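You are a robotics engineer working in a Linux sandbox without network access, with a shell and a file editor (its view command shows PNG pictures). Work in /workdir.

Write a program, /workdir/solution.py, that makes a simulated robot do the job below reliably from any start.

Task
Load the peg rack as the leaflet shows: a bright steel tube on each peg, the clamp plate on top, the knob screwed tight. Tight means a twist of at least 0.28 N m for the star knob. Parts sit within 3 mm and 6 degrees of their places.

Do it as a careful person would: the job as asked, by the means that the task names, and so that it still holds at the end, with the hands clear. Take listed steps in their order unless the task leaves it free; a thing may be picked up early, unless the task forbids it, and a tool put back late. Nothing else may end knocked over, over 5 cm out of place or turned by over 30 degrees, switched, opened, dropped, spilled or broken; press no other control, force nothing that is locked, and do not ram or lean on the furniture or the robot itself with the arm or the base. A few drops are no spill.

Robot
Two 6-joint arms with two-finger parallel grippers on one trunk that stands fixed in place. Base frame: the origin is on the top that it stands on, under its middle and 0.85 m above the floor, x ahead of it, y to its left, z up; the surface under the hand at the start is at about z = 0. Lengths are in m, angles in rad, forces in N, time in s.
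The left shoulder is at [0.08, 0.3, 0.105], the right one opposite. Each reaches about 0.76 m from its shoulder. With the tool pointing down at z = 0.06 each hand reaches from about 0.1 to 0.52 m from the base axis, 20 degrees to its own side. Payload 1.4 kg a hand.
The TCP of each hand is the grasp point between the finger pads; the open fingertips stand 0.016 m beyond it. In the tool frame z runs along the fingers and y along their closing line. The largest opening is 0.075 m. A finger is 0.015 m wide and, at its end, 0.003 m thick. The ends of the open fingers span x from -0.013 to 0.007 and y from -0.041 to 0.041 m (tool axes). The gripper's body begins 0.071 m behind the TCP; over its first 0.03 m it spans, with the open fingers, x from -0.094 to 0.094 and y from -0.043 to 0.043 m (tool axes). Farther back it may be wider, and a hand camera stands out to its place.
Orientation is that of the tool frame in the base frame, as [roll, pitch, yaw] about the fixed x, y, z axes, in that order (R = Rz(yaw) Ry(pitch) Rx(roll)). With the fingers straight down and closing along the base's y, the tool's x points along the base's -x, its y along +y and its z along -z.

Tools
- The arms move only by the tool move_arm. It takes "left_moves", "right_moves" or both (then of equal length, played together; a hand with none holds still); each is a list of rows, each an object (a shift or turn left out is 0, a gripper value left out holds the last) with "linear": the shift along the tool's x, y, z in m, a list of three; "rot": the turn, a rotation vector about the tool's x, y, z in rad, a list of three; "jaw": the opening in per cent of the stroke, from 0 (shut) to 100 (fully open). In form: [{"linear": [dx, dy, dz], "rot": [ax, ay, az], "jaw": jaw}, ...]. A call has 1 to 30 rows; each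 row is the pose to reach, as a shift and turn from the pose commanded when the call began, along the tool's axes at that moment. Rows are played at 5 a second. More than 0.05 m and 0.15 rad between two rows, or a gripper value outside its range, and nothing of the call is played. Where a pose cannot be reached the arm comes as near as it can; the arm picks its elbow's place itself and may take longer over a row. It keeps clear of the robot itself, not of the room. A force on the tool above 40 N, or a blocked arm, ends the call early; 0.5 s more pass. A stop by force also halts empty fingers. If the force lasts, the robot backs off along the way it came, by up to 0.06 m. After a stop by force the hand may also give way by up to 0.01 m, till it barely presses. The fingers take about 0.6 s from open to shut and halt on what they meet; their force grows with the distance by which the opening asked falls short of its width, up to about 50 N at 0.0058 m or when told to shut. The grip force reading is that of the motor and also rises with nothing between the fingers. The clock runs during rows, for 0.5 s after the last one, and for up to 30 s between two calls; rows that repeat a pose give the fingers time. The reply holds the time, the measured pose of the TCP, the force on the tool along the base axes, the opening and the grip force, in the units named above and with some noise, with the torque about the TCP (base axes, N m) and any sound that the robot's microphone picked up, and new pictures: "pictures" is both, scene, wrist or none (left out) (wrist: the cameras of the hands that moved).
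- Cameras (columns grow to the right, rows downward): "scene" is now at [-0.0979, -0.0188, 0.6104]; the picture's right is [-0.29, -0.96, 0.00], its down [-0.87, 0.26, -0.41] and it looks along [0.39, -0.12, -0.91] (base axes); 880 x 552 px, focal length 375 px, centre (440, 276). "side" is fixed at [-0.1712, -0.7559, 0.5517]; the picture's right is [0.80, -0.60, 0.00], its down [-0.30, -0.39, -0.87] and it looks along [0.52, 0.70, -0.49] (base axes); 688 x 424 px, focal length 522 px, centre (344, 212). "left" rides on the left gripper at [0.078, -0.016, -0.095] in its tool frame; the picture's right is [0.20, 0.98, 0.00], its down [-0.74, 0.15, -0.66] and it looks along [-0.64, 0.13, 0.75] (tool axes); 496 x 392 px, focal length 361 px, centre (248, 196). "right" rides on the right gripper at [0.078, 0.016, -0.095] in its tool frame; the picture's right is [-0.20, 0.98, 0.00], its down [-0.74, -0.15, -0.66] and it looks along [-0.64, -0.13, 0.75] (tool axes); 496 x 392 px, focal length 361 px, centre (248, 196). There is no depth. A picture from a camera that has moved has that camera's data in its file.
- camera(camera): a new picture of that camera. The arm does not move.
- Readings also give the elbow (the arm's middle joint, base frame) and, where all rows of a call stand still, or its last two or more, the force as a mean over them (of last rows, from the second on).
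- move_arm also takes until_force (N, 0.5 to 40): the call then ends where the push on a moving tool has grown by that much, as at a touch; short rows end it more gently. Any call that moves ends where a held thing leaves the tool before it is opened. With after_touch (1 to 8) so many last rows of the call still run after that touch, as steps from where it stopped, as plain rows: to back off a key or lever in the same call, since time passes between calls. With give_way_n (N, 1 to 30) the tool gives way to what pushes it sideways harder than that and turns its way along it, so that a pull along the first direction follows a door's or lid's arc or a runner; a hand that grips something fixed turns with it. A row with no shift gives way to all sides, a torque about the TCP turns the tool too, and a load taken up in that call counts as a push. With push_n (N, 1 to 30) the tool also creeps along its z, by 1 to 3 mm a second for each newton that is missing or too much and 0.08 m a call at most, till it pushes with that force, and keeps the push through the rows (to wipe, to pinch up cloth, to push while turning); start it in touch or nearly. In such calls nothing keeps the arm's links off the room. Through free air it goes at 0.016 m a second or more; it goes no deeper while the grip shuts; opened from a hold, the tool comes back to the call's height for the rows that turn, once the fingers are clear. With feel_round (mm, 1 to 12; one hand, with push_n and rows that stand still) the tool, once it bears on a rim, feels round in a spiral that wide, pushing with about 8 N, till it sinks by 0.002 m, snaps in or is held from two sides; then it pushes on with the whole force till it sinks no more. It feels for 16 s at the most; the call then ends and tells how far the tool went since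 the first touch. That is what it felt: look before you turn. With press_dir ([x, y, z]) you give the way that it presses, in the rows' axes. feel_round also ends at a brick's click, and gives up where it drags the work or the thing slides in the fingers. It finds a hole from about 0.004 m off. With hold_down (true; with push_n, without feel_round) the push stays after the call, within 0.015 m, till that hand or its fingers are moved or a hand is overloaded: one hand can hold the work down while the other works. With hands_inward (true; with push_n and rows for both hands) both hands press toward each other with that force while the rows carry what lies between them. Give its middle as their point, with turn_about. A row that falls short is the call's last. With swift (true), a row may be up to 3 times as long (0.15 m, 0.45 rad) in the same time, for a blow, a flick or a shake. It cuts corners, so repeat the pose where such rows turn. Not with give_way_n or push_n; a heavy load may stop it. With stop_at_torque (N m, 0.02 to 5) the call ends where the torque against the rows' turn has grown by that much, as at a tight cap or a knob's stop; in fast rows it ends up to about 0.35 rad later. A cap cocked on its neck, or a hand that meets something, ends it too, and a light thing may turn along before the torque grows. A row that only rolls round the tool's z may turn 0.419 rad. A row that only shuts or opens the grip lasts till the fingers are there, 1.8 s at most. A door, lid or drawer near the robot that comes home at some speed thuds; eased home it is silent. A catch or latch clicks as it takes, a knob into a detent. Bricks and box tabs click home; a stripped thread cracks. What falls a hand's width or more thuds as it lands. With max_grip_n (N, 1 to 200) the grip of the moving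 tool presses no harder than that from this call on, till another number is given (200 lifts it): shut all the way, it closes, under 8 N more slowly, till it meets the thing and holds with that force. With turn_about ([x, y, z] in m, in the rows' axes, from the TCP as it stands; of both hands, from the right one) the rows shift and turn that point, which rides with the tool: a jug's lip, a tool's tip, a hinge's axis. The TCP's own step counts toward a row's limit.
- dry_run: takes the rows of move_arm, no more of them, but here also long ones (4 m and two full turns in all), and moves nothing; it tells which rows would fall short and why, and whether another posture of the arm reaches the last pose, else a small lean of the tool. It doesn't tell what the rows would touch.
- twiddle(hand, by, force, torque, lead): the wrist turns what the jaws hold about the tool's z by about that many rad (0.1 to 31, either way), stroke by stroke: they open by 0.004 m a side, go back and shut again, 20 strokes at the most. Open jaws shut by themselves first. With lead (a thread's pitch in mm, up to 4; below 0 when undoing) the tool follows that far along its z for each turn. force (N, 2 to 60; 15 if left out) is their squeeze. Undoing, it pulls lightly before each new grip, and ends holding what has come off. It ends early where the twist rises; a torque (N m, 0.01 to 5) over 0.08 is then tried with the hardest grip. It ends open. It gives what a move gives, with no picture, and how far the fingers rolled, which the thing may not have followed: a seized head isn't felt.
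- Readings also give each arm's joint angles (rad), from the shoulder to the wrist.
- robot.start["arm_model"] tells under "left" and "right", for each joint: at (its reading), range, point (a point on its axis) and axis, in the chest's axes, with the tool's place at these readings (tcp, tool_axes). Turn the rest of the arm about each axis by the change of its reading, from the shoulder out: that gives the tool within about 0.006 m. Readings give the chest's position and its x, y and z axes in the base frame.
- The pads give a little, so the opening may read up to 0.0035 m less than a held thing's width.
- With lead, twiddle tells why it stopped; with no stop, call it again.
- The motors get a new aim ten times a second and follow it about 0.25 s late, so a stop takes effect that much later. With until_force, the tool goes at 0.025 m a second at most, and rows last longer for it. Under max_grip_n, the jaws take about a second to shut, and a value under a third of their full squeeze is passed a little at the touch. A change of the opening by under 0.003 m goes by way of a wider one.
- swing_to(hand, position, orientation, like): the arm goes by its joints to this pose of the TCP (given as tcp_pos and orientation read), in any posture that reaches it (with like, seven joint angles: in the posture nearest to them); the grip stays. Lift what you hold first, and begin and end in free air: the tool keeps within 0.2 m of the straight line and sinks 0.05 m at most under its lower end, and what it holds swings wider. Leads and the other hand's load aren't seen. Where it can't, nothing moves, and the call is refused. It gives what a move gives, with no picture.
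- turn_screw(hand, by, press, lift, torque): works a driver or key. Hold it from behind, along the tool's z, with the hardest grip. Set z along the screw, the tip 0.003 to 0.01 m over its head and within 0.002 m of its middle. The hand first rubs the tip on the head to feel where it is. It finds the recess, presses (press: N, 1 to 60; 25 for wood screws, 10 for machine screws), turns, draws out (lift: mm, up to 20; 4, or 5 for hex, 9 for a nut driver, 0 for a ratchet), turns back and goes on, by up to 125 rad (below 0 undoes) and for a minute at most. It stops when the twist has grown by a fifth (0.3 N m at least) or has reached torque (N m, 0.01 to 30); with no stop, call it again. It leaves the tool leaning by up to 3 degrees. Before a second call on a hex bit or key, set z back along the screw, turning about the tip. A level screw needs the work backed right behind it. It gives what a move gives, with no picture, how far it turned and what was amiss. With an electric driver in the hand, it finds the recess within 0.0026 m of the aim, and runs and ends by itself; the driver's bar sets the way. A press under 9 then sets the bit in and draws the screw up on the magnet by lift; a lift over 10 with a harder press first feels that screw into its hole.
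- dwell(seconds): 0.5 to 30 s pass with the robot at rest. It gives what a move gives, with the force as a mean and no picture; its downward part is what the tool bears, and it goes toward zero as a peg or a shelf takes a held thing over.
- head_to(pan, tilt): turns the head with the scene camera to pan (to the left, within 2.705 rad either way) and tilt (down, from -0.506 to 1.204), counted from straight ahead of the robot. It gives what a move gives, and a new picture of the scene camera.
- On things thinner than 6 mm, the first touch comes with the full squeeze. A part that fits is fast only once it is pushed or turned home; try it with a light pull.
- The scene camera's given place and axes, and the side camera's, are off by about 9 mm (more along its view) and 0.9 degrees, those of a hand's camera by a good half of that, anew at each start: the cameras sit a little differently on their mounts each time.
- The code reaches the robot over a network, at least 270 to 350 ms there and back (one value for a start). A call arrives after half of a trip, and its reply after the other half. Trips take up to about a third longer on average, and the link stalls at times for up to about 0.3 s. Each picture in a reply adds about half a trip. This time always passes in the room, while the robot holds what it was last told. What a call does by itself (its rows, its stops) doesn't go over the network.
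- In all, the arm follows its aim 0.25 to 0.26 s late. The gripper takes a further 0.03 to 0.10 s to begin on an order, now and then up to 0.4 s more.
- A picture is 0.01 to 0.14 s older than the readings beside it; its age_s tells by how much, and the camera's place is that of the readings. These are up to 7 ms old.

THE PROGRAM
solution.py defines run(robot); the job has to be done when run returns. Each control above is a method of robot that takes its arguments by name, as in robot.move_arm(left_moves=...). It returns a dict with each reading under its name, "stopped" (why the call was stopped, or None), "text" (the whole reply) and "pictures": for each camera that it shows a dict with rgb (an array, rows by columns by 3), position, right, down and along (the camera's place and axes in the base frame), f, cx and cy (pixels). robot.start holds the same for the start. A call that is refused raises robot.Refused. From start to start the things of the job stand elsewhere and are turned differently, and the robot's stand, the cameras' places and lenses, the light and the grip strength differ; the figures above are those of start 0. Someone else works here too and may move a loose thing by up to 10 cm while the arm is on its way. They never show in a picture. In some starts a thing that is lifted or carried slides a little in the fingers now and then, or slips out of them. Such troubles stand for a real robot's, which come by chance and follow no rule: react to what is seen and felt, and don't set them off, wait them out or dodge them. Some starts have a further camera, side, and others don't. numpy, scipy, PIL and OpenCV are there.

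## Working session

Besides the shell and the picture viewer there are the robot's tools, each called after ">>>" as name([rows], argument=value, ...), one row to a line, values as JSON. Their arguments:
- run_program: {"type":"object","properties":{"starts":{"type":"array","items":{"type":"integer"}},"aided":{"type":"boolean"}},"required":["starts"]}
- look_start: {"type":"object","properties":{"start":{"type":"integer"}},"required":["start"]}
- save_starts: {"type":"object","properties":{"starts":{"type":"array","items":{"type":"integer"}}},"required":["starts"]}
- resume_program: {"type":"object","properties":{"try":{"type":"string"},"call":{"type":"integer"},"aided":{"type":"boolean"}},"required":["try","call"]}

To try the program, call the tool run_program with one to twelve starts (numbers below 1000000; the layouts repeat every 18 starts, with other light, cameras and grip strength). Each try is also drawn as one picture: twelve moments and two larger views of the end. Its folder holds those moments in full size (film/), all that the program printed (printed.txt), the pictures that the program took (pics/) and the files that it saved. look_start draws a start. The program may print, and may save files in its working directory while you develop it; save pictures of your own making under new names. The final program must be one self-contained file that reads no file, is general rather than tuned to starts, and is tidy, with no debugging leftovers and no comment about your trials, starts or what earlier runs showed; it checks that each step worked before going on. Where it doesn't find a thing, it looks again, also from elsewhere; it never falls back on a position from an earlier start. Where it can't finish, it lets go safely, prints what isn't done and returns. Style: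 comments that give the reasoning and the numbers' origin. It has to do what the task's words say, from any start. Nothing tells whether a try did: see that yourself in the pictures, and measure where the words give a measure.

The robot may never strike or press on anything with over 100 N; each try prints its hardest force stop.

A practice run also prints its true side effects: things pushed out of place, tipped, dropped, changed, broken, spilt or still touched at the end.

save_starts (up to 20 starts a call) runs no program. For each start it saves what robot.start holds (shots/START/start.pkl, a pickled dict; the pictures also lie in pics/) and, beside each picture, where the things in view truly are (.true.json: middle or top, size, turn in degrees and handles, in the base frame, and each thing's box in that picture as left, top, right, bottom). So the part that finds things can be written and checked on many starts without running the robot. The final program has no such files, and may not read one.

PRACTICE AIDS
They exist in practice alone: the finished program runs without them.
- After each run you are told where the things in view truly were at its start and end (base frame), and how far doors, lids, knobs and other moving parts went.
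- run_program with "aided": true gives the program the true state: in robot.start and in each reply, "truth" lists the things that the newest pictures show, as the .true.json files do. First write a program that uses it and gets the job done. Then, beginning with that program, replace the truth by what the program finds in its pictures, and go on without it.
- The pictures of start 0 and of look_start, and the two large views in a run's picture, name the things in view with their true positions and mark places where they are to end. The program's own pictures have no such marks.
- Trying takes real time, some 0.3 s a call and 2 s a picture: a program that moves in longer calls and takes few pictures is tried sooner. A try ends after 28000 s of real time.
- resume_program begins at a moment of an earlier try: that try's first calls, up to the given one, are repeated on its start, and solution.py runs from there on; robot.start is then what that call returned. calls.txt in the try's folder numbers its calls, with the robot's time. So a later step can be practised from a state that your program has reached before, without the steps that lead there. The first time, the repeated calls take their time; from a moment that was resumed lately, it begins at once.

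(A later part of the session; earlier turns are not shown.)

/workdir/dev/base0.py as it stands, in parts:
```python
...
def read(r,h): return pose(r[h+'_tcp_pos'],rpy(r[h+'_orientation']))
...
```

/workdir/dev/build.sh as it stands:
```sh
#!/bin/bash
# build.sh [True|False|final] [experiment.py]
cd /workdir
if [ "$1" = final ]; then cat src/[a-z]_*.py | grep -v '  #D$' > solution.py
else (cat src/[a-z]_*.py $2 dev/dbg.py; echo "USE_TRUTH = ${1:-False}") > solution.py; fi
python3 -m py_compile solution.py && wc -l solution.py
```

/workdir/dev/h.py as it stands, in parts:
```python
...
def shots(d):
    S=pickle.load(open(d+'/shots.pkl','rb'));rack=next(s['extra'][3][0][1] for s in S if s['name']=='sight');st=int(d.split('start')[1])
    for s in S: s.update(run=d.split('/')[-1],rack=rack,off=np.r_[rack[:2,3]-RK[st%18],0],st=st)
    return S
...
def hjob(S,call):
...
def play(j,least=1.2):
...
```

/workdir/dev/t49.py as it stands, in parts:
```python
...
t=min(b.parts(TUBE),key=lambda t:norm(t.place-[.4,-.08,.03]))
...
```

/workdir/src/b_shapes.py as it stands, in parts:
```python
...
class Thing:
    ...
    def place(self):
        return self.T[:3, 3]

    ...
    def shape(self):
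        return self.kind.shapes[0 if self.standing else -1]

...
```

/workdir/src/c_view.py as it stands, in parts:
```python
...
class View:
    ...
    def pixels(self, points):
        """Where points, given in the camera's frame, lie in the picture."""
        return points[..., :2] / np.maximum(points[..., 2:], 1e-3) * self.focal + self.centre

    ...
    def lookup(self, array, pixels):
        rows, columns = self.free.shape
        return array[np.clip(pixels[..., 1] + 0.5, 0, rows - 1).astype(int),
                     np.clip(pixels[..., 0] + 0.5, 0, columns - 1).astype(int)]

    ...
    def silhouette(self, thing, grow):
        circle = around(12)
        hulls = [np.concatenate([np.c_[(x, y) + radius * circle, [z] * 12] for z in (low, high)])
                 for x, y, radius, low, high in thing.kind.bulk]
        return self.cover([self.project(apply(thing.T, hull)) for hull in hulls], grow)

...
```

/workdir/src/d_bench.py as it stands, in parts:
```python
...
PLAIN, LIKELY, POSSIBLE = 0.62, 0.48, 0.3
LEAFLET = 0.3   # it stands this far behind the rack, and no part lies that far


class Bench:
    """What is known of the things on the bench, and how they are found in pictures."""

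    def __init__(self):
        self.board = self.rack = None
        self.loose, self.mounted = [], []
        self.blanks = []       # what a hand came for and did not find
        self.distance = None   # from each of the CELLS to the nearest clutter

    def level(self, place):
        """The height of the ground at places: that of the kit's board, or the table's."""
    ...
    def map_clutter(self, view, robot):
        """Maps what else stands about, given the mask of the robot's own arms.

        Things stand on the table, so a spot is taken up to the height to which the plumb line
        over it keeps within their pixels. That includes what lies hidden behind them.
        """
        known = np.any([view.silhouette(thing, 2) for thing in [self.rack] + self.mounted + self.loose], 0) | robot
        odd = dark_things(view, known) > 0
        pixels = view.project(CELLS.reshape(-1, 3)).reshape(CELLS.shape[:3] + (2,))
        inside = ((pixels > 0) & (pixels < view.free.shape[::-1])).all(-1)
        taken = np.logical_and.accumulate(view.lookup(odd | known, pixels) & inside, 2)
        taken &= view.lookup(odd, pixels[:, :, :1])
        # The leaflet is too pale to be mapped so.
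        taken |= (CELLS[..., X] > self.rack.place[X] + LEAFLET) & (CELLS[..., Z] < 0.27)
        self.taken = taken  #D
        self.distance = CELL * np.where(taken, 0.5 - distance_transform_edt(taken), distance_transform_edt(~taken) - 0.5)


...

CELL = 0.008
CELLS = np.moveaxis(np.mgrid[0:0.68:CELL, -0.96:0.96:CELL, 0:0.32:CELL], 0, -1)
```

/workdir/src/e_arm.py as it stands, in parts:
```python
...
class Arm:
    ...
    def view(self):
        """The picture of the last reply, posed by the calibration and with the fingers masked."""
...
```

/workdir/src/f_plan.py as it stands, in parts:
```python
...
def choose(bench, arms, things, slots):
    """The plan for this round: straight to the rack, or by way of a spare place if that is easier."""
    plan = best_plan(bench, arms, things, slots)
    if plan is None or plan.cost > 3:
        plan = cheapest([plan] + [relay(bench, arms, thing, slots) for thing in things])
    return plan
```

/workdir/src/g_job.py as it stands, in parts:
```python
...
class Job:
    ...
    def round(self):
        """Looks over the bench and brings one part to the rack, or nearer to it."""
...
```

```bash
cd /workdir/dev; python3 - <<'E'
from h import *
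S=shots('/workdir/runs/026_start40')
s=[s for s in S if s['name']=='survey'][4];print([t['name'] for t in s['truth']])
import json
print([t for t in json.load(open('/workdir/shots/4/pics/000_scene.true.json'))['things'] if 'black' in t['name']][:1])
E
sed -i "s/^cyl=.*/cyl=np.array([(.135,-.053),(.186,-.106),(.237,-.051),(.185,0),(.234,.054),(.288,.108)])+b.rack.place[:2];cyl=np.c_[cyl,cyl[:,0]*0]/" t49.py;  python3 t49.py 97
```

```text
['bright tube', 'bright tube', 'bright tube', 'bright tube', 'bright tube', 'bright tube', 'clamp plate', 'star knob']
[{'name': 'black cylinder', 'centre': [0.461, -0.186, 0.059], 'size': [0.047, 0.047, 0.118], 'yaw': 58.0, 'tilt': 0, 'foot_top_z': [0.0, 0.118], 'box': [447, 182, 471, 240]}]
[4, 27, 53, 76, 97, 109, 134, 154, 175, 194, 215]
[('star', array([ 0.166, -0.41 ,  0.022])), ('clam', array([ 0.328, -0.414,  0.02 ])), ('tube', array([ 0.399, -0.079,  0.029])), ('tube', array([0.149, 0.034, 0.016]))] [ 0.003 -0.022  0.   ]
left 30 70 0.46 [-0.6   0.78  1.23  0.99  0.51 -1.86] map 0.0073 true 0.0145
left 40 70 0.51 [-0.56  0.77  1.34  0.85  0.68 -1.84] map 0.0071 true 0.0167
left 50 70 0.59 [-0.53  0.8   1.42  0.71  0.85 -1.84] map 0.0075 true 0.0053
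left -40 290 1.02 [-0.78  0.52  1.58  0.39  0.28  0.35] map 0.0109 true 0.0085
left -40 300 1.15 [-0.8   0.5   1.62  0.34  0.16  0.19] map 0.0174 true 0.0127
left -40 310 1.35 [-0.83  0.49  1.64  0.32  0.02  0.03] map 0.0122 true 0.0178
left -40 280 1.41 [-0.75  0.56  1.51  0.48  0.4   0.52] map 0.0044 true 0.0056
right -9 40 1.37 [ 0.58  0.56  1.38  1.05 -0.02 -0.11] map 0.0014 true -0.0088
right -40 310 1.42 [0.77 0.56 1.46 1.18 0.7  1.66] map 0.0122 true 0.0178
right -40 320 1.45 [0.77 0.47 1.6  0.99 0.69 1.43] map 0.009 true 0.0206
right -9 50 1.46 [ 0.59  0.56  1.38  1.05 -0.04 -0.28] map -0.0006 true -0.0056
right -9 60 1.68 [ 0.6   0.56  1.39  1.06 -0.07 -0.45] map -0.0011 true -0.0019
right -30 310 2.51 [0.7  0.53 1.45 1.16 0.52 1.57] map -0.0023 true 0.0062
right -18 40 2.57 [ 0.58  0.41  1.62  0.8  -0.04 -0.12] map -0.0016 true -0.0062
```

View /tmp/m.png

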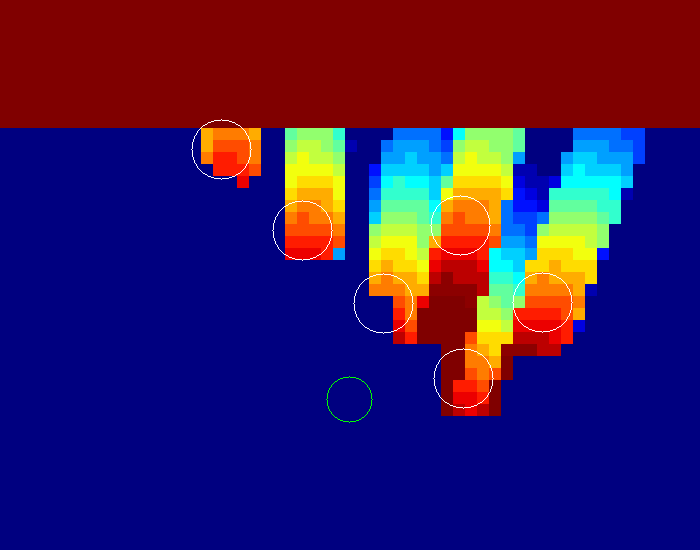

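```bash
cd /workdir; python3 - <<'E'
def sub(f,a,b,n=1):
    s=open(f).read(); assert s.count(a)==n,(f,a,s.count(a)); open(f,'w').write(s.replace(a,b))
d='src/d_bench.py'
sub(d,'''        taken = np.logical_and.accumulate(view.lookup(odd | known, pixels) & inside, 2)
        taken &= view.lookup(odd, pixels[:, :, :1])
''','''        covered = np.logical_and.accumulate(view.lookup(odd | known, pixels) & inside, 2)
        odd = view.lookup(odd, pixels)
        taken = covered & odd[:, :, :1]
        # A black cylinder's foot may be hidden by a part, unless that spot has been seen bare.
        top = int(CYLINDER_TOP / CELL)
        self.bare |= ~covered[:, :, top - 1]
        hidden = ~self.bare & odd[:, :, top - 1]
        for thing in things:
            hidden &= norm(CELLS[:, :, 0, :2] - thing.place[:2], axis=-1) > thing.kind.bulk[:, 2].max() + 0.015
        taken[hidden, :top + 1] = True
''')
sub(d,'''        known = np.any([view.silhouette(thing, 2) for thing in [self.rack] + self.mounted + self.loose], 0) | robot
''','''        things = [self.rack] + self.mounted + self.loose
        known = np.any([view.silhouette(thing, 2) for thing in things], 0) | robot
''')
sub(d,'''nearest clutter
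''','''nearest clutter
        self.bare = np.zeros(CELLS.shape[:2], bool)   # where nothing tall stands
''')
sub(d,'''no part lies that far
''','''no part lies that far
CYLINDER_TOP = 0.118   # the height of the black cylinders, which stand close by the parts
CELL = 0.008
CELLS = np.moveaxis(np.mgrid[0:0.68:CELL, -0.96:0.96:CELL, 0:0.32:CELL], 0, -1)
''')
sub(d,'''

CELL = 0.008
CELLS = np.moveaxis(np.mgrid[0:0.68:CELL, -0.96:0.96:CELL, 0:0.32:CELL], 0, -1)
''','')
sub('src/f_plan.py',"plan.cost > 3:","plan.cost > 2.2:   # no way by a spare place costs less")
E
tail -8 src/d_bench.py | cat -A | cut -c1-60 | tail -4; dev/build.sh False; cd dev; rm /tmp/m.png; python3 t49.py 97 | tail -14
```

```text
    x, y = places[..., X], abs(places[..., Y])$
    return (x > 0.02) & (np.hypot(x - 0.06, y - 0.3) < 0.66)
$
$
2026 solution.py
left 40 70 0.85 [-0.56  0.77  1.34  0.85  0.68 -1.84] map 0.0034 true 0.0167
left 50 70 0.95 [-0.53  0.8   1.42  0.71  0.85 -1.84] map 0.0035 true 0.0053
left 30 70 0.96 [-0.6   0.78  1.23  0.99  0.51 -1.86] map 0.0022 true 0.0145
left -40 320 1.45 [-0.87  0.5   1.63  0.33 -0.11 -0.13] map 0.009 true 0.0206
left -40 310 1.48 [-0.83  0.49  1.64  0.32  0.02  0.03] map 0.0076 true 0.0178
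left -50 290 1.81 [-0.75  0.44  1.81  0.07  0.36  0.32] map 0.0051 true 0.019
left -40 300 1.88 [-0.8   0.5   1.62  0.34  0.16  0.19] map 0.0017 true 0.0127
right -40 320 1.45 [0.77 0.47 1.6  0.99 0.69 1.43] map 0.009 true 0.0206
right -40 310 1.55 [0.77 0.56 1.46 1.18 0.7  1.66] map 0.0076 true 0.0178
right -30 310 2.51 [0.7  0.53 1.45 1.16 0.52 1.57] map -0.0023 true 0.0062
right -30 320 2.58 [0.69 0.47 1.55 1.02 0.52 1.37] map -0.0023 true 0.0098
right -18 70 5.28 [ 0.56  0.43  1.58  0.88 -0.19 -0.64] map -0.0093 true -0.0007
right -18 330 5.82 [0.6  0.48 1.51 1.02 0.28 1.11] map -0.0104 true -0.0017
right -9 60 5.98 [ 0.6   0.56  1.39  1.06 -0.07 -0.45] map -0.0107 true -0.0019
```

View /tmp/m.png

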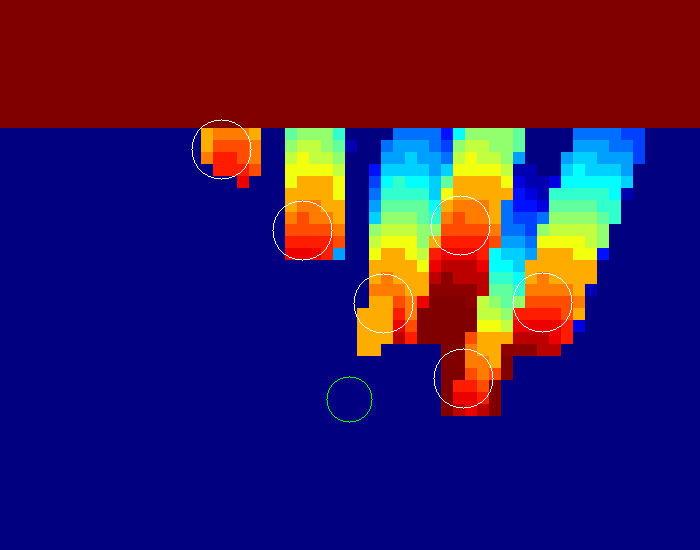

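```bash
cd /workdir/dev; export OMP_NUM_THREADS=1 OPENBLAS_NUM_THREADS=1; cat > t50.py <<'E'
from h import *
for d in sorted(glob.glob('/workdir/runs/026_*'))[int(sys.argv[1])::2]:
    S=shots(d);c=next(s['call'] for s in S if s['name']=='survey');print('==',d[-7:]);play(hjob(S,c)[0],1.5)
E
python3 t50.py 0 > /tmp/a.txt 2>&1 & python3 t50.py 1 > /tmp/b.txt 2>&1; wait; cat /tmp/a.txt /tmp/b.txt | sed 's/  */ /g; s/\[ /[/g' | cut -c1-150
```

```text
== start37
 tube l [0.139 0.09 0.015] [1. -0. 0.] SPARE [0.27 0.01 0.04] [0. 0. 1.] (3.46, 0.92, 0.26, -59) 6.8
 star r [0.133 -0.396 0.019] [-0.3 0.9 0.4] SPARE [0.23 0.01 0.03] [-0.9 -0.5 0. ] (17.64, 13.23, 0.21, 90) 17.9
 star l [0.228 0.007 0.034] [-0.9 -0.5 0. ] SPARE [0.31 0.01 0.03] [0. 0. 1.] (2.96, 0.75, 0.25, -50) 8.5
== start39
 tube l [0.2 0.321 0.015] [-0.3 1. -0. ] SPARE [0.28 0.1 0.04] [0. 0. 1.] (2.83, 0.9, 0.26, -59) 13.1
 tube l [0.145 0.179 0.016] [1. -0.1 0. ] SPARE [0.28 0.1 0.04] [0. 0. 1.] (3.49, 0.96, 0.26, -59) 7.5
== start43
 tube l [0.315 0.374 0.03 ] [-0. 0. 1.] SPARE [0.23 0.16 0.04] [0. 0. 1.] (1.83, 0.3, 0.05, 30) 28.2
 tube l [0.365 0.154 0.015] [1. 0.1 -0. ] SPARE [0.25 0.18 0.03] [0.5 0.9 0. ] (5.24, 0.7, 0.39, -90) 21.4
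 tube l [0.254 0.177 0.028] [0.5 0.9 0. ] SPARE [0.35 0.1 0.03] [0. 0. 1.] (2.92, 1.16, 0.14, -50) 15.2
 tube l [0.123 0.153 0.015] [1. 0.2 0. ] SPARE [0.23 0.18 0.03] [0.9 0.5 0. ] (7.12, 2.44, 0.39, -90) 11.0
 tube l [0.234 0.177 0.028] [0.9 0.5 0. ] SPARE [0.23 0.16 0.04] [0. 0. 1.] (3.09, 0.9, 0.26, -59) 6.7
== start46
 tube r [0.397 -0.145 0.016] [-1. 0.1 -0. ] SPARE [0.28 -0.27 0.03] [-0.9 0.5 0. ] (4.96, 0.58, 0.39, 90) 15.2
 tube r [0.277 -0.268 0.028] [-0.9 0.5 0. ] SPARE [0.28 -0.21 0.04] [0. 0. 1.] (2.77, 0.9, 0.26, -59) 12.1
 tube r [0.408 -0.316 0.017] [1. -0. 0.] SPARE [0.28 -0.27 0.03] [-0.9 0.5 0. ] (5.77, 1.11, 0.39, 90) 6.9
 tube r [0.277 -0.268 0.028] [-0.9 0.5 0. ] SPARE [0.28 -0.21 0.04] [0. 0. 1.] (3.05, 0.9, 0.26, -59) 4.7
 star r [0.295 -0.77 0.019] [0.6 -0.7 0.4] SPARE [0.24 -0.57 0.03] [-0.9 -0.5 0. ] (5.26, 0.85, 0.21, -90) 12.5
 star r [0.237 -0.568 0.034] [-0.9 -0.5 0. ] SPARE [0.24 -0.57 0.03] [0. 0. 1.] (2.95, 0.73, 0.25, -50) 4.5
== start49
 tube l [0.305 0.23 0.029] [-0. 0. 1.] -> (1.71, 0.52, 1.05, 9) 0.6
 tube l [0.156 0.016 0.016] [1. 0. 0.] SPARE [0.28 0.01 0.04] [0. 0. 1.] (3.69, 1.2, 0.26, -59) 6.4
== start52
 tube l [0.164 0.09 0.015] [1. -0. 0.] SPARE [0.29 0.13 0.03] [1. 0. 0.] (5.49, 0.65, 0.39, -90) 7.6
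 tube r [0.286 0.133 0.028] [1. 0. 0.] SPARE [0.29 0.11 0.04] [0. 0. 1.] (3.25, 0.92, 0.14, -50) 5.7
== start38
 tube l [0.237 0.237 0.03 ] [-0. 0. 1.] SPARE [0.21 0.01 0.04] [0. 0. 1.] (1.93, 0.34, 0.09, 40) 16.4
 tube l [0.343 0.019 0.016] [1. -0. 0.] SPARE [0.21 0.03 0.03] [-0.9 0.5 0. ] (5.71, 0.64, 0.39, 90) 9.5
 tube r [0.214 0.027 0.028] [-0.9 0.5 0. ] SPARE [0.25 0.05 0.04] [0. 0. 1.] (3.47, 0.89, 0.26, -59) 9.0
== start40
 tube l [0.399 -0.079 0.029] [0. -0. 1.] SPARE [0.28 0.04 0.04] [0. 0. 1.] (2.72, 0.86, 0.09, 40) 14.6
 tube l [0.149 0.034 0.015] [1. 0.1 0. ] SPARE [0.28 0.04 0.04] [0. 0. 1.] (3.62, 0.94, 0.26, -59) 7.6
 star r [0.166 -0.41 0.022] [0.9 -0.3 -0. ] SPARE [0.24 0.04 0.03] [0.5 0.8 0.4] (5.71, 1.39, 0.24, -70) 22.9
 star l [0.238 0.038 0.031] [0.5 0.8 0.4] SPARE [0.24 0.04 0.03] [0. 0. 1.] (2.83, 0.67, 0.25, -50) 8.6
== start45
 tube r [0.393 -0.401 0.03 ] [0. 0. 1.] -> (2.09, 1.67, 0.35, -9) 0.5
 tube r [0.339 -0.083 0.016] [-0.1 1. -0. ] SPARE [0.28 -0.22 0.04] [0. 0. 1.] (3.26, 1.11, 0.26, -59) 5.5
 star r [0.287 -0.781 0.022] [0.1 -1. -0. ] SPARE [0.24 -0.58 0.03] [0.9 0. 0.4] (5.84, 1.32, 0.29, -110) 14.7
 star r [0.237 -0.579 0.031] [0.9 0. 0.4] SPARE [0.24 -0.58 0.03] [0. 0. 1.] (2.94, 0.73, 0.25, -50) 5.1
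== start47
 tube l [0.139 0.225 0.03 ] [-0. -0. 1.] -> (1.67, 1.48, 0.1, 0) 1.1
 tube l [0.294 0.341 0.016] [-0.1 1. 0. ] SPARE [0.27 0.12 0.04] [0. 0. 1.] (2.96, 0.88, 0.26, -59) 15.5
 tube l [0.163 0.313 0.015] [-0.7 0.7 0. ] SPARE [0.27 0.14 0.03] [0. 1. 0.] (7.24, 2.39, 0.39, 90) 9.1
 tube l [0.271 0.136 0.028] [0. 1. 0.] SPARE [0.27 0.12 0.04] [0. 0. 1.] (3.23, 0.89, 0.26, -59) 6.1
== start50
 tube l [0.117 0.183 0.03 ] [-0. 0. 1.] -> (3.11, 2.26, 0.78, -18) 11.8
 tube l [0.255 0.449 0.016] [0. 1. 0.] SPARE [0.2 -0.12 0.04] [0. 0. 1.] (3.64, 0.9, 0.49, -59) 4.6
== start53
 tube l [0.14 0.111 0.016] [1. -0. 0.] SPARE [0.27 0.12 0.04] [0. 0. 1.] (3.23, 1.16, 0.26, -59) 10.9
 tube l [0.251 0.328 0.015] [0. 1. 0.] SPARE [0.27 0.12 0.04] [0. 0. 1.] (3.6, 1.24, 0.26, -59) 5.4
NO PLAN [0.311 -0.327 0.016] [0. 0. 1.]
```

```bash
cd /workdir; cat > dev/slips.py <<'E'
import pickle,glob,numpy as np,sys
RK=[(.275,-.03),(.275,-.13),(.225,-.13),(.275,-.03),(.275,-.08),(.275,-.03),(.275,.17),(.225,.02),(.275,-.03),(.275,-.43),(.275,-.43),(.275,-.03),(.275,-.13),(.275,-.13),(.225,.07),(.275,-.08),(.275,-.03),(.275,-.03)]
for d in sorted(glob.glob('runs/'+sys.argv[1]+'_*')):
    try:T=pickle.load(open(d+'/trail.pkl','rb'))
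    except IOError: continue
    rk=np.array(RK[int(d.split('start')[1])%18]);before=None
    for i,(n,kw,r) in enumerate(T):
        if 'left the tool' in str(r.get('stopped')):
            h='left' if 'left_moves' in kw else 'right';p=np.array(r[h+'_tcp_pos'])
            g=max(k for k in range(i) if T[k][1].get(h+'_moves') and T[k][1][h+'_moves'][0].get('jaw')==0)
            b=[t for t in next((T[k][2]['truth'] for k in range(g,-1,-1) if T[k][0]=='head_to' and T[k][2].get('truth')),[])]
            a=next((T[k][2]['truth'] for k in range(i,len(T)) if T[k][0]=='head_to' and T[k][2].get('truth')),[])
            new=[(t['name'][-4:],(np.array(t['centre'])-[*rk,0]).round(3).tolist(),t['tilt']) for t in a if not any(np.linalg.norm(np.array(t['centre'])-u['centre'])<.004 for u in b) and t['name'][-4:] in('tube','late','knob')]
            print(d[5:],i+1,'dt %.1f'%(r['time_s']-T[g][2]['time_s']),'calls',i-g,'way %.2f'%np.linalg.norm(p-T[g][2][h+'_tcp_pos']),(p-[*rk,0]).round(3),new,'thud' in r['text'])
E
python3 dev/slips.py '0[12]?'
```

```text
019_start12 19 dt 2.5 calls 1 way 0.04 [-0.102  0.151  0.099] [] False
019_start6 127 dt 85.8 calls 30 way 0.03 [-0.123  0.281  0.087] [('tube', [-0.043, 0.37, 0.016], 90), ('tube', [-0.056, 0.301, 0.042], 0)] True
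019_start6 193 dt 3.9 calls 2 way 0.04 [0.018 0.364 0.098] [] False
019_start6 225 dt 3.2 calls 2 way 0.04 [0.007 0.36  0.089] [] False
023_start0 44 dt 3.0 calls 2 way 0.04 [0.073 0.166 0.103] [] False
024_start21 64 dt 5.0 calls 2 way 0.15 [-0.021  0.09   0.161] [('tube', [-0.128, 0.125, 0.016], 90)] False
024_start21 102 dt 21.8 calls 5 way 0.26 [-0.002  0.143  0.101] [('tube', [0.023, 0.135, 0.042], 0)] False
024_start21 193 dt 5.0 calls 2 way 0.12 [-0.038  0.164  0.072] [('tube', [-0.074, 0.221, 0.028], 91)] False
026_start37 145 dt 3.0 calls 2 way 0.03 [-0.009  0.147  0.104] [('tube', [0.0, 0.135, 0.042], 180)] False
026_start39 166 dt 10.0 calls 3 way 0.23 [-0.005  0.141  0.097] [('tube', [0.013, 0.177, 0.042], 180)] False
026_start46 19 dt 4.9 calls 2 way 0.11 [ 0.003 -0.043  0.147] [('tube', [0.01, -0.104, 0.042], 0)] False
026_start46 160 dt 4.5 calls 2 way 0.16 [0.043 0.076 0.166] [('tube', [-0.006, 0.165, 0.042], 0)] False
026_start46 196 dt 6.1 calls 2 way 0.16 [0.009 0.214 0.07 ] [('tube', [0.048, 0.196, 0.028], 90)] False
```

```bash
cd /workdir; ls; ls dev src; wc -l src/*.py; cat dev/build.sh
```

```text
__pycache__
dev
pics
runs
shots
solution.py
src
src_bak_c3
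start0
v
dev:
C
L
S
base0.py
build.sh
cal1.py
cal2.py
cal3.py
cal4.py
cal5.py
crops.py
dbg.py
err1.py
err2.py
err3.py
err4.pkl
err4.py
err5.py
ex1.py
ex2.py
ex3.py
ex4.py
ex5.py
ex6.py
h.py
heads.pkl
kin.py
knobdata.pkl
lying.pkl
mock.py
mont.py
rel.py
selfc.py
slips.py
summ.py
t1.py
t10.py
t11.py
t12.py
t13.py
t14.py
t15.py
t16.py
t17.py
t18.py
t19.py
t2.py
t20.py
t21.py
t22.py
t23.py
t24.py
t25.py
t26.py
t27.py
t28.py
t29.py
t3.py
t30.py
t31.py
t32.py
t33.py
t34.py
t35.py
t36.py
t37.py
t38.py
t39.py
t4.py
t40.py
t41.py
t42.py
t43.py
t44.py
t45.py
t46.py
t47.py
t48.py
t49.py
t5.py
t50.py
t6.py
t7.py
t8.py
t9.py
tr.py
tubedata.pkl
util.py
vis0.py

src:
a_geom.py
b_shapes.py
c_view.py
d_bench.py
e_arm.py
f_plan.py
g_job.py
    75 src/a_geom.py
   237 src/b_shapes.py
   210 src/c_view.py
   311 src/d_bench.py
   327 src/e_arm.py
   282 src/f_plan.py
   534 src/g_job.py
  1976 total
#!/bin/bash
# build.sh [True|False|final] [experiment.py]
cd /workdir
if [ "$1" = final ]; then cat src/[a-z]_*.py | grep -v '  #D$' > solution.py
else (cat src/[a-z]_*.py $2 dev/dbg.py; echo "USE_TRUTH = ${1:-False}") > solution.py; fi
python3 -m py_compile solution.py && wc -l solution.py
```

```bash
cd /workdir; cat src/f_plan.py
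```

```text
# ----------------------------------------------------------------------------------- planning

# The foot of the robot's mast, and those of its arms.
TRUNK = Thing(Kind("trunk", None, [(0, 0, 58, 0, 45), (0, 0, 25, 0, 150),
                                   (60, 300, 62, 0, 150), (60, -300, 62, 0, 150)]), np.eye(4))
# Balls (x, y, z, radius) out of which the robot keeps its arms, as dry runs tell: round its
# leaning mast, and round the arms' feet with their long plates.
GUARD = np.array([(0, 0, 0, 70)] + [(-0.18 * z, 0, z, 35) for z in range(35, 500, 35)]
                 + [(60, y + aside, z, 75) for y in (-300, 300) for aside, z in ((-70, 0), (0, 40), (70, 0))]) * MM
SPINS = np.arange(36) * np.pi / 18
APPROACH, CLOSE = 0.05, 0.033   # the hand looks at a part from this far back along its fingers
LIFT = 0.04


def clearances(bench, middles, radii, also=None):
    """How far sets of balls stay from the ground, from each known thing and, last, from clutter."""
    near = abs((middles[..., :2] - bench.board[:2, 3]) @ bench.board[:2, :2]) - BOARD_HALF
    board = np.maximum(near.max(-1), middles[..., Z] - BOARD_TOP)
    gaps, things = [np.minimum(middles[..., Z], board)], [TRUNK, bench.rack] + bench.mounted + bench.loose
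    for thing in things + [also] if also and also not in things else things:
        local, gap = apply(inv(thing.T), middles), np.inf
        for x, y, radius, low, high in thing.kind.bulk:
            out = np.hypot(local[..., X] - x, local[..., Y] - y) - radius
            up = abs(local[..., Z] - (low + high) / 2) - (high - low) / 2
            gap = np.minimum(gap, np.hypot(np.maximum(out, 0), np.maximum(up, 0))
                             + np.minimum(np.maximum(out, up), 0))
        gaps.append(gap)
    cells = np.moveaxis((middles - CELLS[0, 0, 0]) / CELL, -1, 0)
    gaps.append(map_coordinates(bench.distance, cells, order=1, mode="nearest"))
    return np.stack([(gap - radii).min(-1) for gap in gaps], -1)


def crowding(gaps, margin):
    """A cost that is 0 with the margin kept and 1 at a touch, and grows fast beyond."""
    return (np.maximum(1 - gaps / margin, 0) ** 2 + 200 * np.maximum(-gaps, 0)).sum(-1)


def folding(arm, q, gap):
    """A cost for the arm's nearness to the robot itself, which judges that by its readings."""
    middles, radii = arm.balls(q, gap, error=np.zeros(18))
    radii[-4:] -= 0.012   # the camera's balls cover its place on either hand
    hand = slice(len(FOREARM_BALLS) + len(WRIST_BALLS), None)
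    trunk = norm(middles[..., None, :] - GUARD[:, :3], axis=-1) - GUARD[:, 3]
    upper_arm = norm(middles[..., hand, None, :] - arm.upper_arm(q)[..., None, 1:, :], axis=-1) - 0.055
    gaps = np.minimum((trunk.min(-1) - radii).min(-1), (upper_arm.min(-1) - radii[hand]).min(-1))
    return crowding(gaps[..., None], 0.02)


def posture_cost(bench, arm, poses, gap, also=None):
    """The cost of passing through tool poses (last axis), and the joint angles for them.

    Clutter is known from one side only and so too large: it costs, but doesn't forbid. What has
    failed costs too, so that it is tried again only when there is nothing else.
    """
    q = arm.solve(poses, 0.035)
    cost = np.full(q.shape[:-2], np.inf)
    able = ~np.isnan(q).any((-1, -2))
    if able.any():
        balls = arm.balls(q[able], gap)
        gaps = clearances(bench, *balls, also).min(-2)
        room = np.minimum(q[able] - LOWEST, HIGHEST - q[able]).min(-2)
        cramped = (np.maximum(1 - room / 0.2, 0) ** 2).sum(-1) / 2 + folding(arm, q[able], gap).max(-1)
        failed = sum(2 * np.exp(-2 * norm(q[able] - failure, axis=-1).min(-1)) for failure in arm.failures)
        cost[able] = np.where(gaps[:, :-1].min(-1) > 0, crowding(gaps, 0.012) + cramped + failed, np.inf)
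    return cost, q


def load_balls(part):
    """Balls that fill a part in the hand."""
    balls = []
    for x, y, radius, low, high in part.kind.bulk:
        size = min(radius, max((high - low) / 2, 0.012))
        ring = around(12) * (radius - size) if radius - size > 0.004 else np.zeros((1, 2))
        heights = np.linspace(low + size / 2, high - size / 2, int((high - low) / 0.02) + 1)
        balls += [(x + u, y + v, z, size * 1.1) for u, v in ring for z in heights]
    balls = np.array(balls)
    return np.c_[apply(part.T, balls[:, :3]), balls[:, 3]]


def route(bench, arm, goal, gap):
    """A smooth joint path to goal that keeps clear of everything, timed as rows.

    It is a Bezier curve whose inner points are found by sampling round the best so far.
    """
    random = np.random.default_rng(len(arm.failures))
    load = load_balls(arm.load) if arm.load else NO_BALLS

    def curves(inner, count):
        t = np.linspace(0, 1, count)[:, None]
        ends = np.broadcast_to([arm.aim, goal], inner.shape[:-2] + (2, 6))
        points = np.concatenate([ends[..., :1, :], inner, ends[..., 1:, :]], -2)
        return ([1, 4, 6, 4, 1] * t ** np.arange(5) * (1 - t) ** np.arange(4, -1, -1)) @ points

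    def costs(inner):
        q = curves(inner, 28)
        middles, radii = arm.balls(q, gap, load)
        out = links(q * [0, 1, 1, 1, 0, 0])[1][..., X, 3:] - WRIST_OUT + 0.025
        gaps = np.concatenate([out, clearances(bench, middles, radii)], -1)
        # Next to the ends the hand is among things by design; from there it must win room.
        way = norm(np.diff(middles[:, :, [5, 3, 0]], axis=1), axis=-1).max(-1)
        margin = 0.025 if len(arm.viewpoints) > 1 else 0.045
        crowd = crowding(gaps, margin) + folding(arm, q, gap)
        least = gaps[:, 1:-1, :-1] - np.minimum(gaps[:, :1, :-1], 0)   # no tighter than it stands now
        return (way * (1 + 8 * (crowd[:, 1:] + crowd[:, :-1]))).sum(1), least.min((1, 2))

    straight = np.linspace(arm.aim, goal, 5)[1:4]
    inner = straight - np.linspace(0, 1.5, 7)[:, None, None] * [0, 0.35, 0, 0.2, 0, 0]   # ever higher arcs
    scatter = np.array([0.15, 0.15, 0.15, 0.2, 0.1, 0.15])
    for attempt in range(8):
        cost, least = costs(np.clip(inner, LOWEST + 0.03, HIGHEST - 0.03, out=inner))
        order = np.argsort(cost)
        best, clear = inner[order[0]], least[order[0]]
        if attempt > 1 and clear > 0.01:
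            break
        leaders = inner[order[:4]]
        inner = np.r_[leaders, np.repeat(leaders, 7, 0) + scatter * 0.8 ** attempt * random.normal(size=(28, 3, 6))]
    log('route',arm.hand,attempt,round(clear,4),round(cost.min(),2))  #D
    if clear < -0.003:
        raise Setback(f"no clear way for the {arm.hand} arm")
    path = curves(best, 80)
    # The joints trail their commands unequally, which bends the path in step with the speed. So
    # that is 0.16 m/s in the open and a quarter of it next to things, and eases in and out.
    room = clearances(bench, *arm.balls(path[1:], gap, load)).min(-1)
    way = np.r_[0, np.cumsum(stride(path, 0.032, 0.11) / np.clip(room / 0.05, 0.25, 1) + 1e-6)]
    speed = np.ones(int(way[-1]) + 4)
    speed[[0, -1]], speed[[1, -2]] = 0.3, 0.65
    marks = np.cumsum(speed) / speed.sum() * way[-1]
    return np.stack([np.interp(marks, way, joint) for joint in path.T], -1)


def viewpoint(bench, arm, target):
    """Joint angles from which the hand camera sees target from high up, unlike those before."""
    leans = turn(X, np.radians([-25, 0, 25]))[:, None] @ turn(Y, np.radians(np.arange(-45, 46, 15)))
    # The target is to lie in the upper half of the picture, clear of the fingers.
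    distances = np.array([0.22, 0.26, 0.32, 0.4])
    aims = apply(arm.mount(), distances[:, None] * [0, -0.2, 1])
    poses = shift(*target) @ turn(Z, SPINS[:, None, None]) @ leans.reshape(-1, 1, 4, 4) @ DOWN @ shift(*-aims.T)
    steep = ((poses @ arm.mount())[..., Z, 3] - target[Z]) / distances
    poses[(poses[..., Z, 3] < 0.15) | (steep < 0.5)] = np.nan
    cost, q = posture_cost(bench, arm, poses[..., None, :, :], STROKE)
    q = q[..., 0, :]
    # An arm that is not yet calibrated may be 2 cm off, so it keeps well over the stud.
    cost += 0.2 * abs(q[..., 4:]).sum(-1) + 5 * distances + 1 - steep + 40 * np.maximum(0.185 - poses[..., Z, 3], 0)
    for earlier in arm.viewpoints:
        cost += 2 * np.exp(-norm(q - earlier, axis=-1))
    if not np.isfinite(cost).any():
        return None
    return q.reshape(-1, 6)[np.nanargmin(cost)]


def grips(kind):
    """The tool's poses in a part's frame, for each tilt about the line on which the fingers close."""
    along = kind.grip - kind.slant * (1 - np.cos(kind.tilts))
    return shift(z=along) @ turn(Y, kind.tilts) @ DOWN @ shift(z=-kind.beyond)


def overhand(tools):
    """A cost for how far tools lean. The fingers are to come from above and close about level."""
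    cost = 0.4 * (1 + tools[..., Z, Z]) + 3 * tools[..., Z, Y] ** 2
    return np.where((tools[..., Z, Z] < -0.5) & (abs(tools[..., Z, Y]) < 0.3), cost, np.inf)


def pick_options(bench, arm, thing):
    """Cost, joint angles over the part, and the part's frame for each (end, tilt, spin) of a grip."""
    kind, T = thing.kind, thing.T
    if not thing.standing:   # spin 0 closes the fingers level
        T = T @ turn(Z, np.arctan2(T[Z, Y], T[Z, X]))
    lying_tube = kind is TUBE and not thing.standing
    frames = np.array([T, T @ DOWN] if lying_tube else [T])[:, None, None] @ turn(Z, SPINS)
    tools = frames @ grips(kind)[:, None]
    poses = np.stack([tools, tools @ shift(z=-APPROACH / 2), shift(z=LIFT) @ tools, tools @ shift(z=-APPROACH)], -3)
    poses[np.isinf(overhand(tools))] = np.nan
    cost, q = posture_cost(bench, arm, poses, kind.width + 0.012, thing)
    # From low down a part is measured less well, and a lying tube is hardly told from its shadow.
    glancing = np.maximum((tools @ arm.mount())[..., Z, Z] + 0.5, 0)
    return cost + overhand(tools) + (12 if lying_tube else 2) * glancing, q[..., -1, :], frames[:, 0]


class Slot:
    """Where a part is to go. Lowered from hover, it first meets something at entry (heights over T).

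    It fits in so many of the SPINS, and may be brought in a grip of up to this tilt. cost is that
    of the further way from a spare place.
    """

    def __init__(self, kind, T, entry=0.0, hover=0.04, spins=len(SPINS), tilt=np.pi, cost=0.0):
        self.kind, self.T, self.entry, self.hover = kind, T, entry, hover
        self.spins, self.tilt, self.cost = spins, tilt, cost
        self.on_rack, self.known = entry > 0, {}

    def options(self, bench, arm):
        """Cost and joint angles over the slot for each (tilt, spin) with which the part can go there."""
        if arm not in self.known:
            tilts = self.kind.tilts[:, None]
            tools = self.T @ turn(Z, SPINS) @ grips(self.kind)[:, None]
            # The knob's first stroke is to engage its thread, so there has to be room to turn.
            poses = [tools @ turn(Z, angle) for angle in (0.6, 1.2) if self.on_rack and self.kind is KNOB]
            poses = np.stack(poses + [shift(z=height) @ tools for height in (0, self.hover / 2, self.hover)], -3)
            poses[np.isinf(overhand(tools)) | (abs(tilts) > self.tilt)] = np.nan
            cost, q = posture_cost(bench, arm, poses, self.kind.width + 0.008)
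            # Tilted one way, the camera sees less of the rack; the other way it looks along the part,
            # and cannot tell how that leans.
            blind = self.on_rack * np.maximum(3 * tilts, -1.5 * tilts)
            self.known[arm] = cost + overhand(tools) + blind, q[..., -1, :]
        return self.known[arm]


class Plan:
    """The cheapest way for an arm to take a thing to a slot, if need be near given joint angles."""

    def __init__(self, arm, thing, slot, picks, places, near):
        (pick_cost, pick_q, frames), (place_cost, place_q) = picks, places
        if near is not None:
            pick_cost = pick_cost + 1.5 * abs(pick_q - near).sum(-1)
        end, tilt, spin = np.nonzero(np.isfinite(pick_cost))
        fits = (spin[:, None] - np.arange(len(SPINS))) % (len(SPINS) // slot.spins) == 0
        travel = abs(pick_q[end, tilt, spin, None] - place_q[tilt]).sum(-1)
        cost = pick_cost[end, tilt, spin, None] + place_cost[tilt] + 0.03 * travel + slot.cost
        cost[~fits | np.isnan(cost)] = np.inf
        best, last = np.unravel_index(cost.argmin(), cost.shape)
        end, tilt, spin = end[best], tilt[best], spin[best]
        self.arm, self.thing, self.slot, self.cost = arm, thing, slot, cost.min()
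        self.frame, self.grip = frames[end, spin], grips(thing.kind)[tilt]
        self.over_part, self.over_slot = pick_q[end, tilt, spin], place_q[tilt, last]
        self.info = (round(float(self.cost),2),round(float(pick_cost[end,tilt,spin]),2),round(float(place_cost[tilt,last]),2),round(np.degrees(thing.kind.tilts[tilt])))  #D


def cheapest(plans):
    return min((plan for plan in plans if plan and np.isfinite(plan.cost)), key=lambda plan: plan.cost, default=None)


def best_plan(bench, arms, things, slots, near=None):
    plans = []
    for arm, thing in product(arms, things):
        picks = pick_options(bench, arm, thing)
        if np.isfinite(picks[0]).any():
            plans += [Plan(arm, thing, slot, picks, slot.options(bench, arm), near) for slot in slots]
    return cheapest(plans)


def spare_slots(bench, arms, kind, rests, count, goals):
    """Free places on the ground near the rack, from which a part can go on to one of the goals."""
    spots = bench.rack.place + np.mgrid[-0.12:0.121:0.02, -0.3:0.301:0.02, 0:1].reshape(3, -1).T
    radius = kind.bulk[:, 2].max() if len(rests) == 1 else kind.height / 2 + 0.005
    levels = bench.level(spots[:, None, :2] + around(8) * (radius + 0.008))
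    spots[:, Z] = levels[:, 0]
    room = clearances(bench, spots[:, None] + [0, 0, 0.02], np.array([radius]))[:, 1:].min(1)
    cost = np.where((np.ptp(levels, axis=1) == 0) & (room > 0.012),
                    20 * np.maximum(0.05 - room, 0) + norm(spots - bench.rack.place, axis=1), np.inf)
    slots = []
    for _ in range(count):
        spot = spots[cost.argmin()]
        for rest in rests if np.isfinite(cost.min()) else ():
            onward = best_plan(bench, arms, [Thing(kind, shift(*spot) @ rest)], goals)
            if onward:   # the extra pick costs as much as a touch would
                slots.append(Slot(kind, onward.thing.T, cost=onward.cost + cost.min() + 1))
        cost[norm(spots - spot, axis=1) < 0.055] = np.inf
    return slots


def relay(bench, arms, thing, goals):
    """A plan that stands the thing on a spare place, on its way to one of the goals. If it lies
    too awkwardly for that, it is first laid down elsewhere."""
    kind = thing.kind
    bench.loose.remove(thing)
    upright = spare_slots(bench, arms, kind, kind.rests[:1], 10, goals)
    plan = best_plan(bench, arms, [thing], upright)
    if not thing.standing and (plan is None or plan.cost > 5):
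        lying = [rest for rest in kind.rests if abs(rest[Z, Z]) < 0.9][::2 if kind is TUBE else 2 * len(LOBE_SPINS)]
        plan = cheapest([plan, best_plan(bench, arms, [thing], spare_slots(bench, arms, kind, lying, 6, upright))])
    bench.loose.append(thing)
    return plan


def choose(bench, arms, things, slots):
    """The plan for this round: straight to the rack, or by way of a spare place if that is easier."""
    plan = best_plan(bench, arms, things, slots)
    if plan is None or plan.cost > 2.2:   # no way by a spare place costs less
        plan = cheapest([plan] + [relay(bench, arms, thing, slots) for thing in things])
    return plan
```

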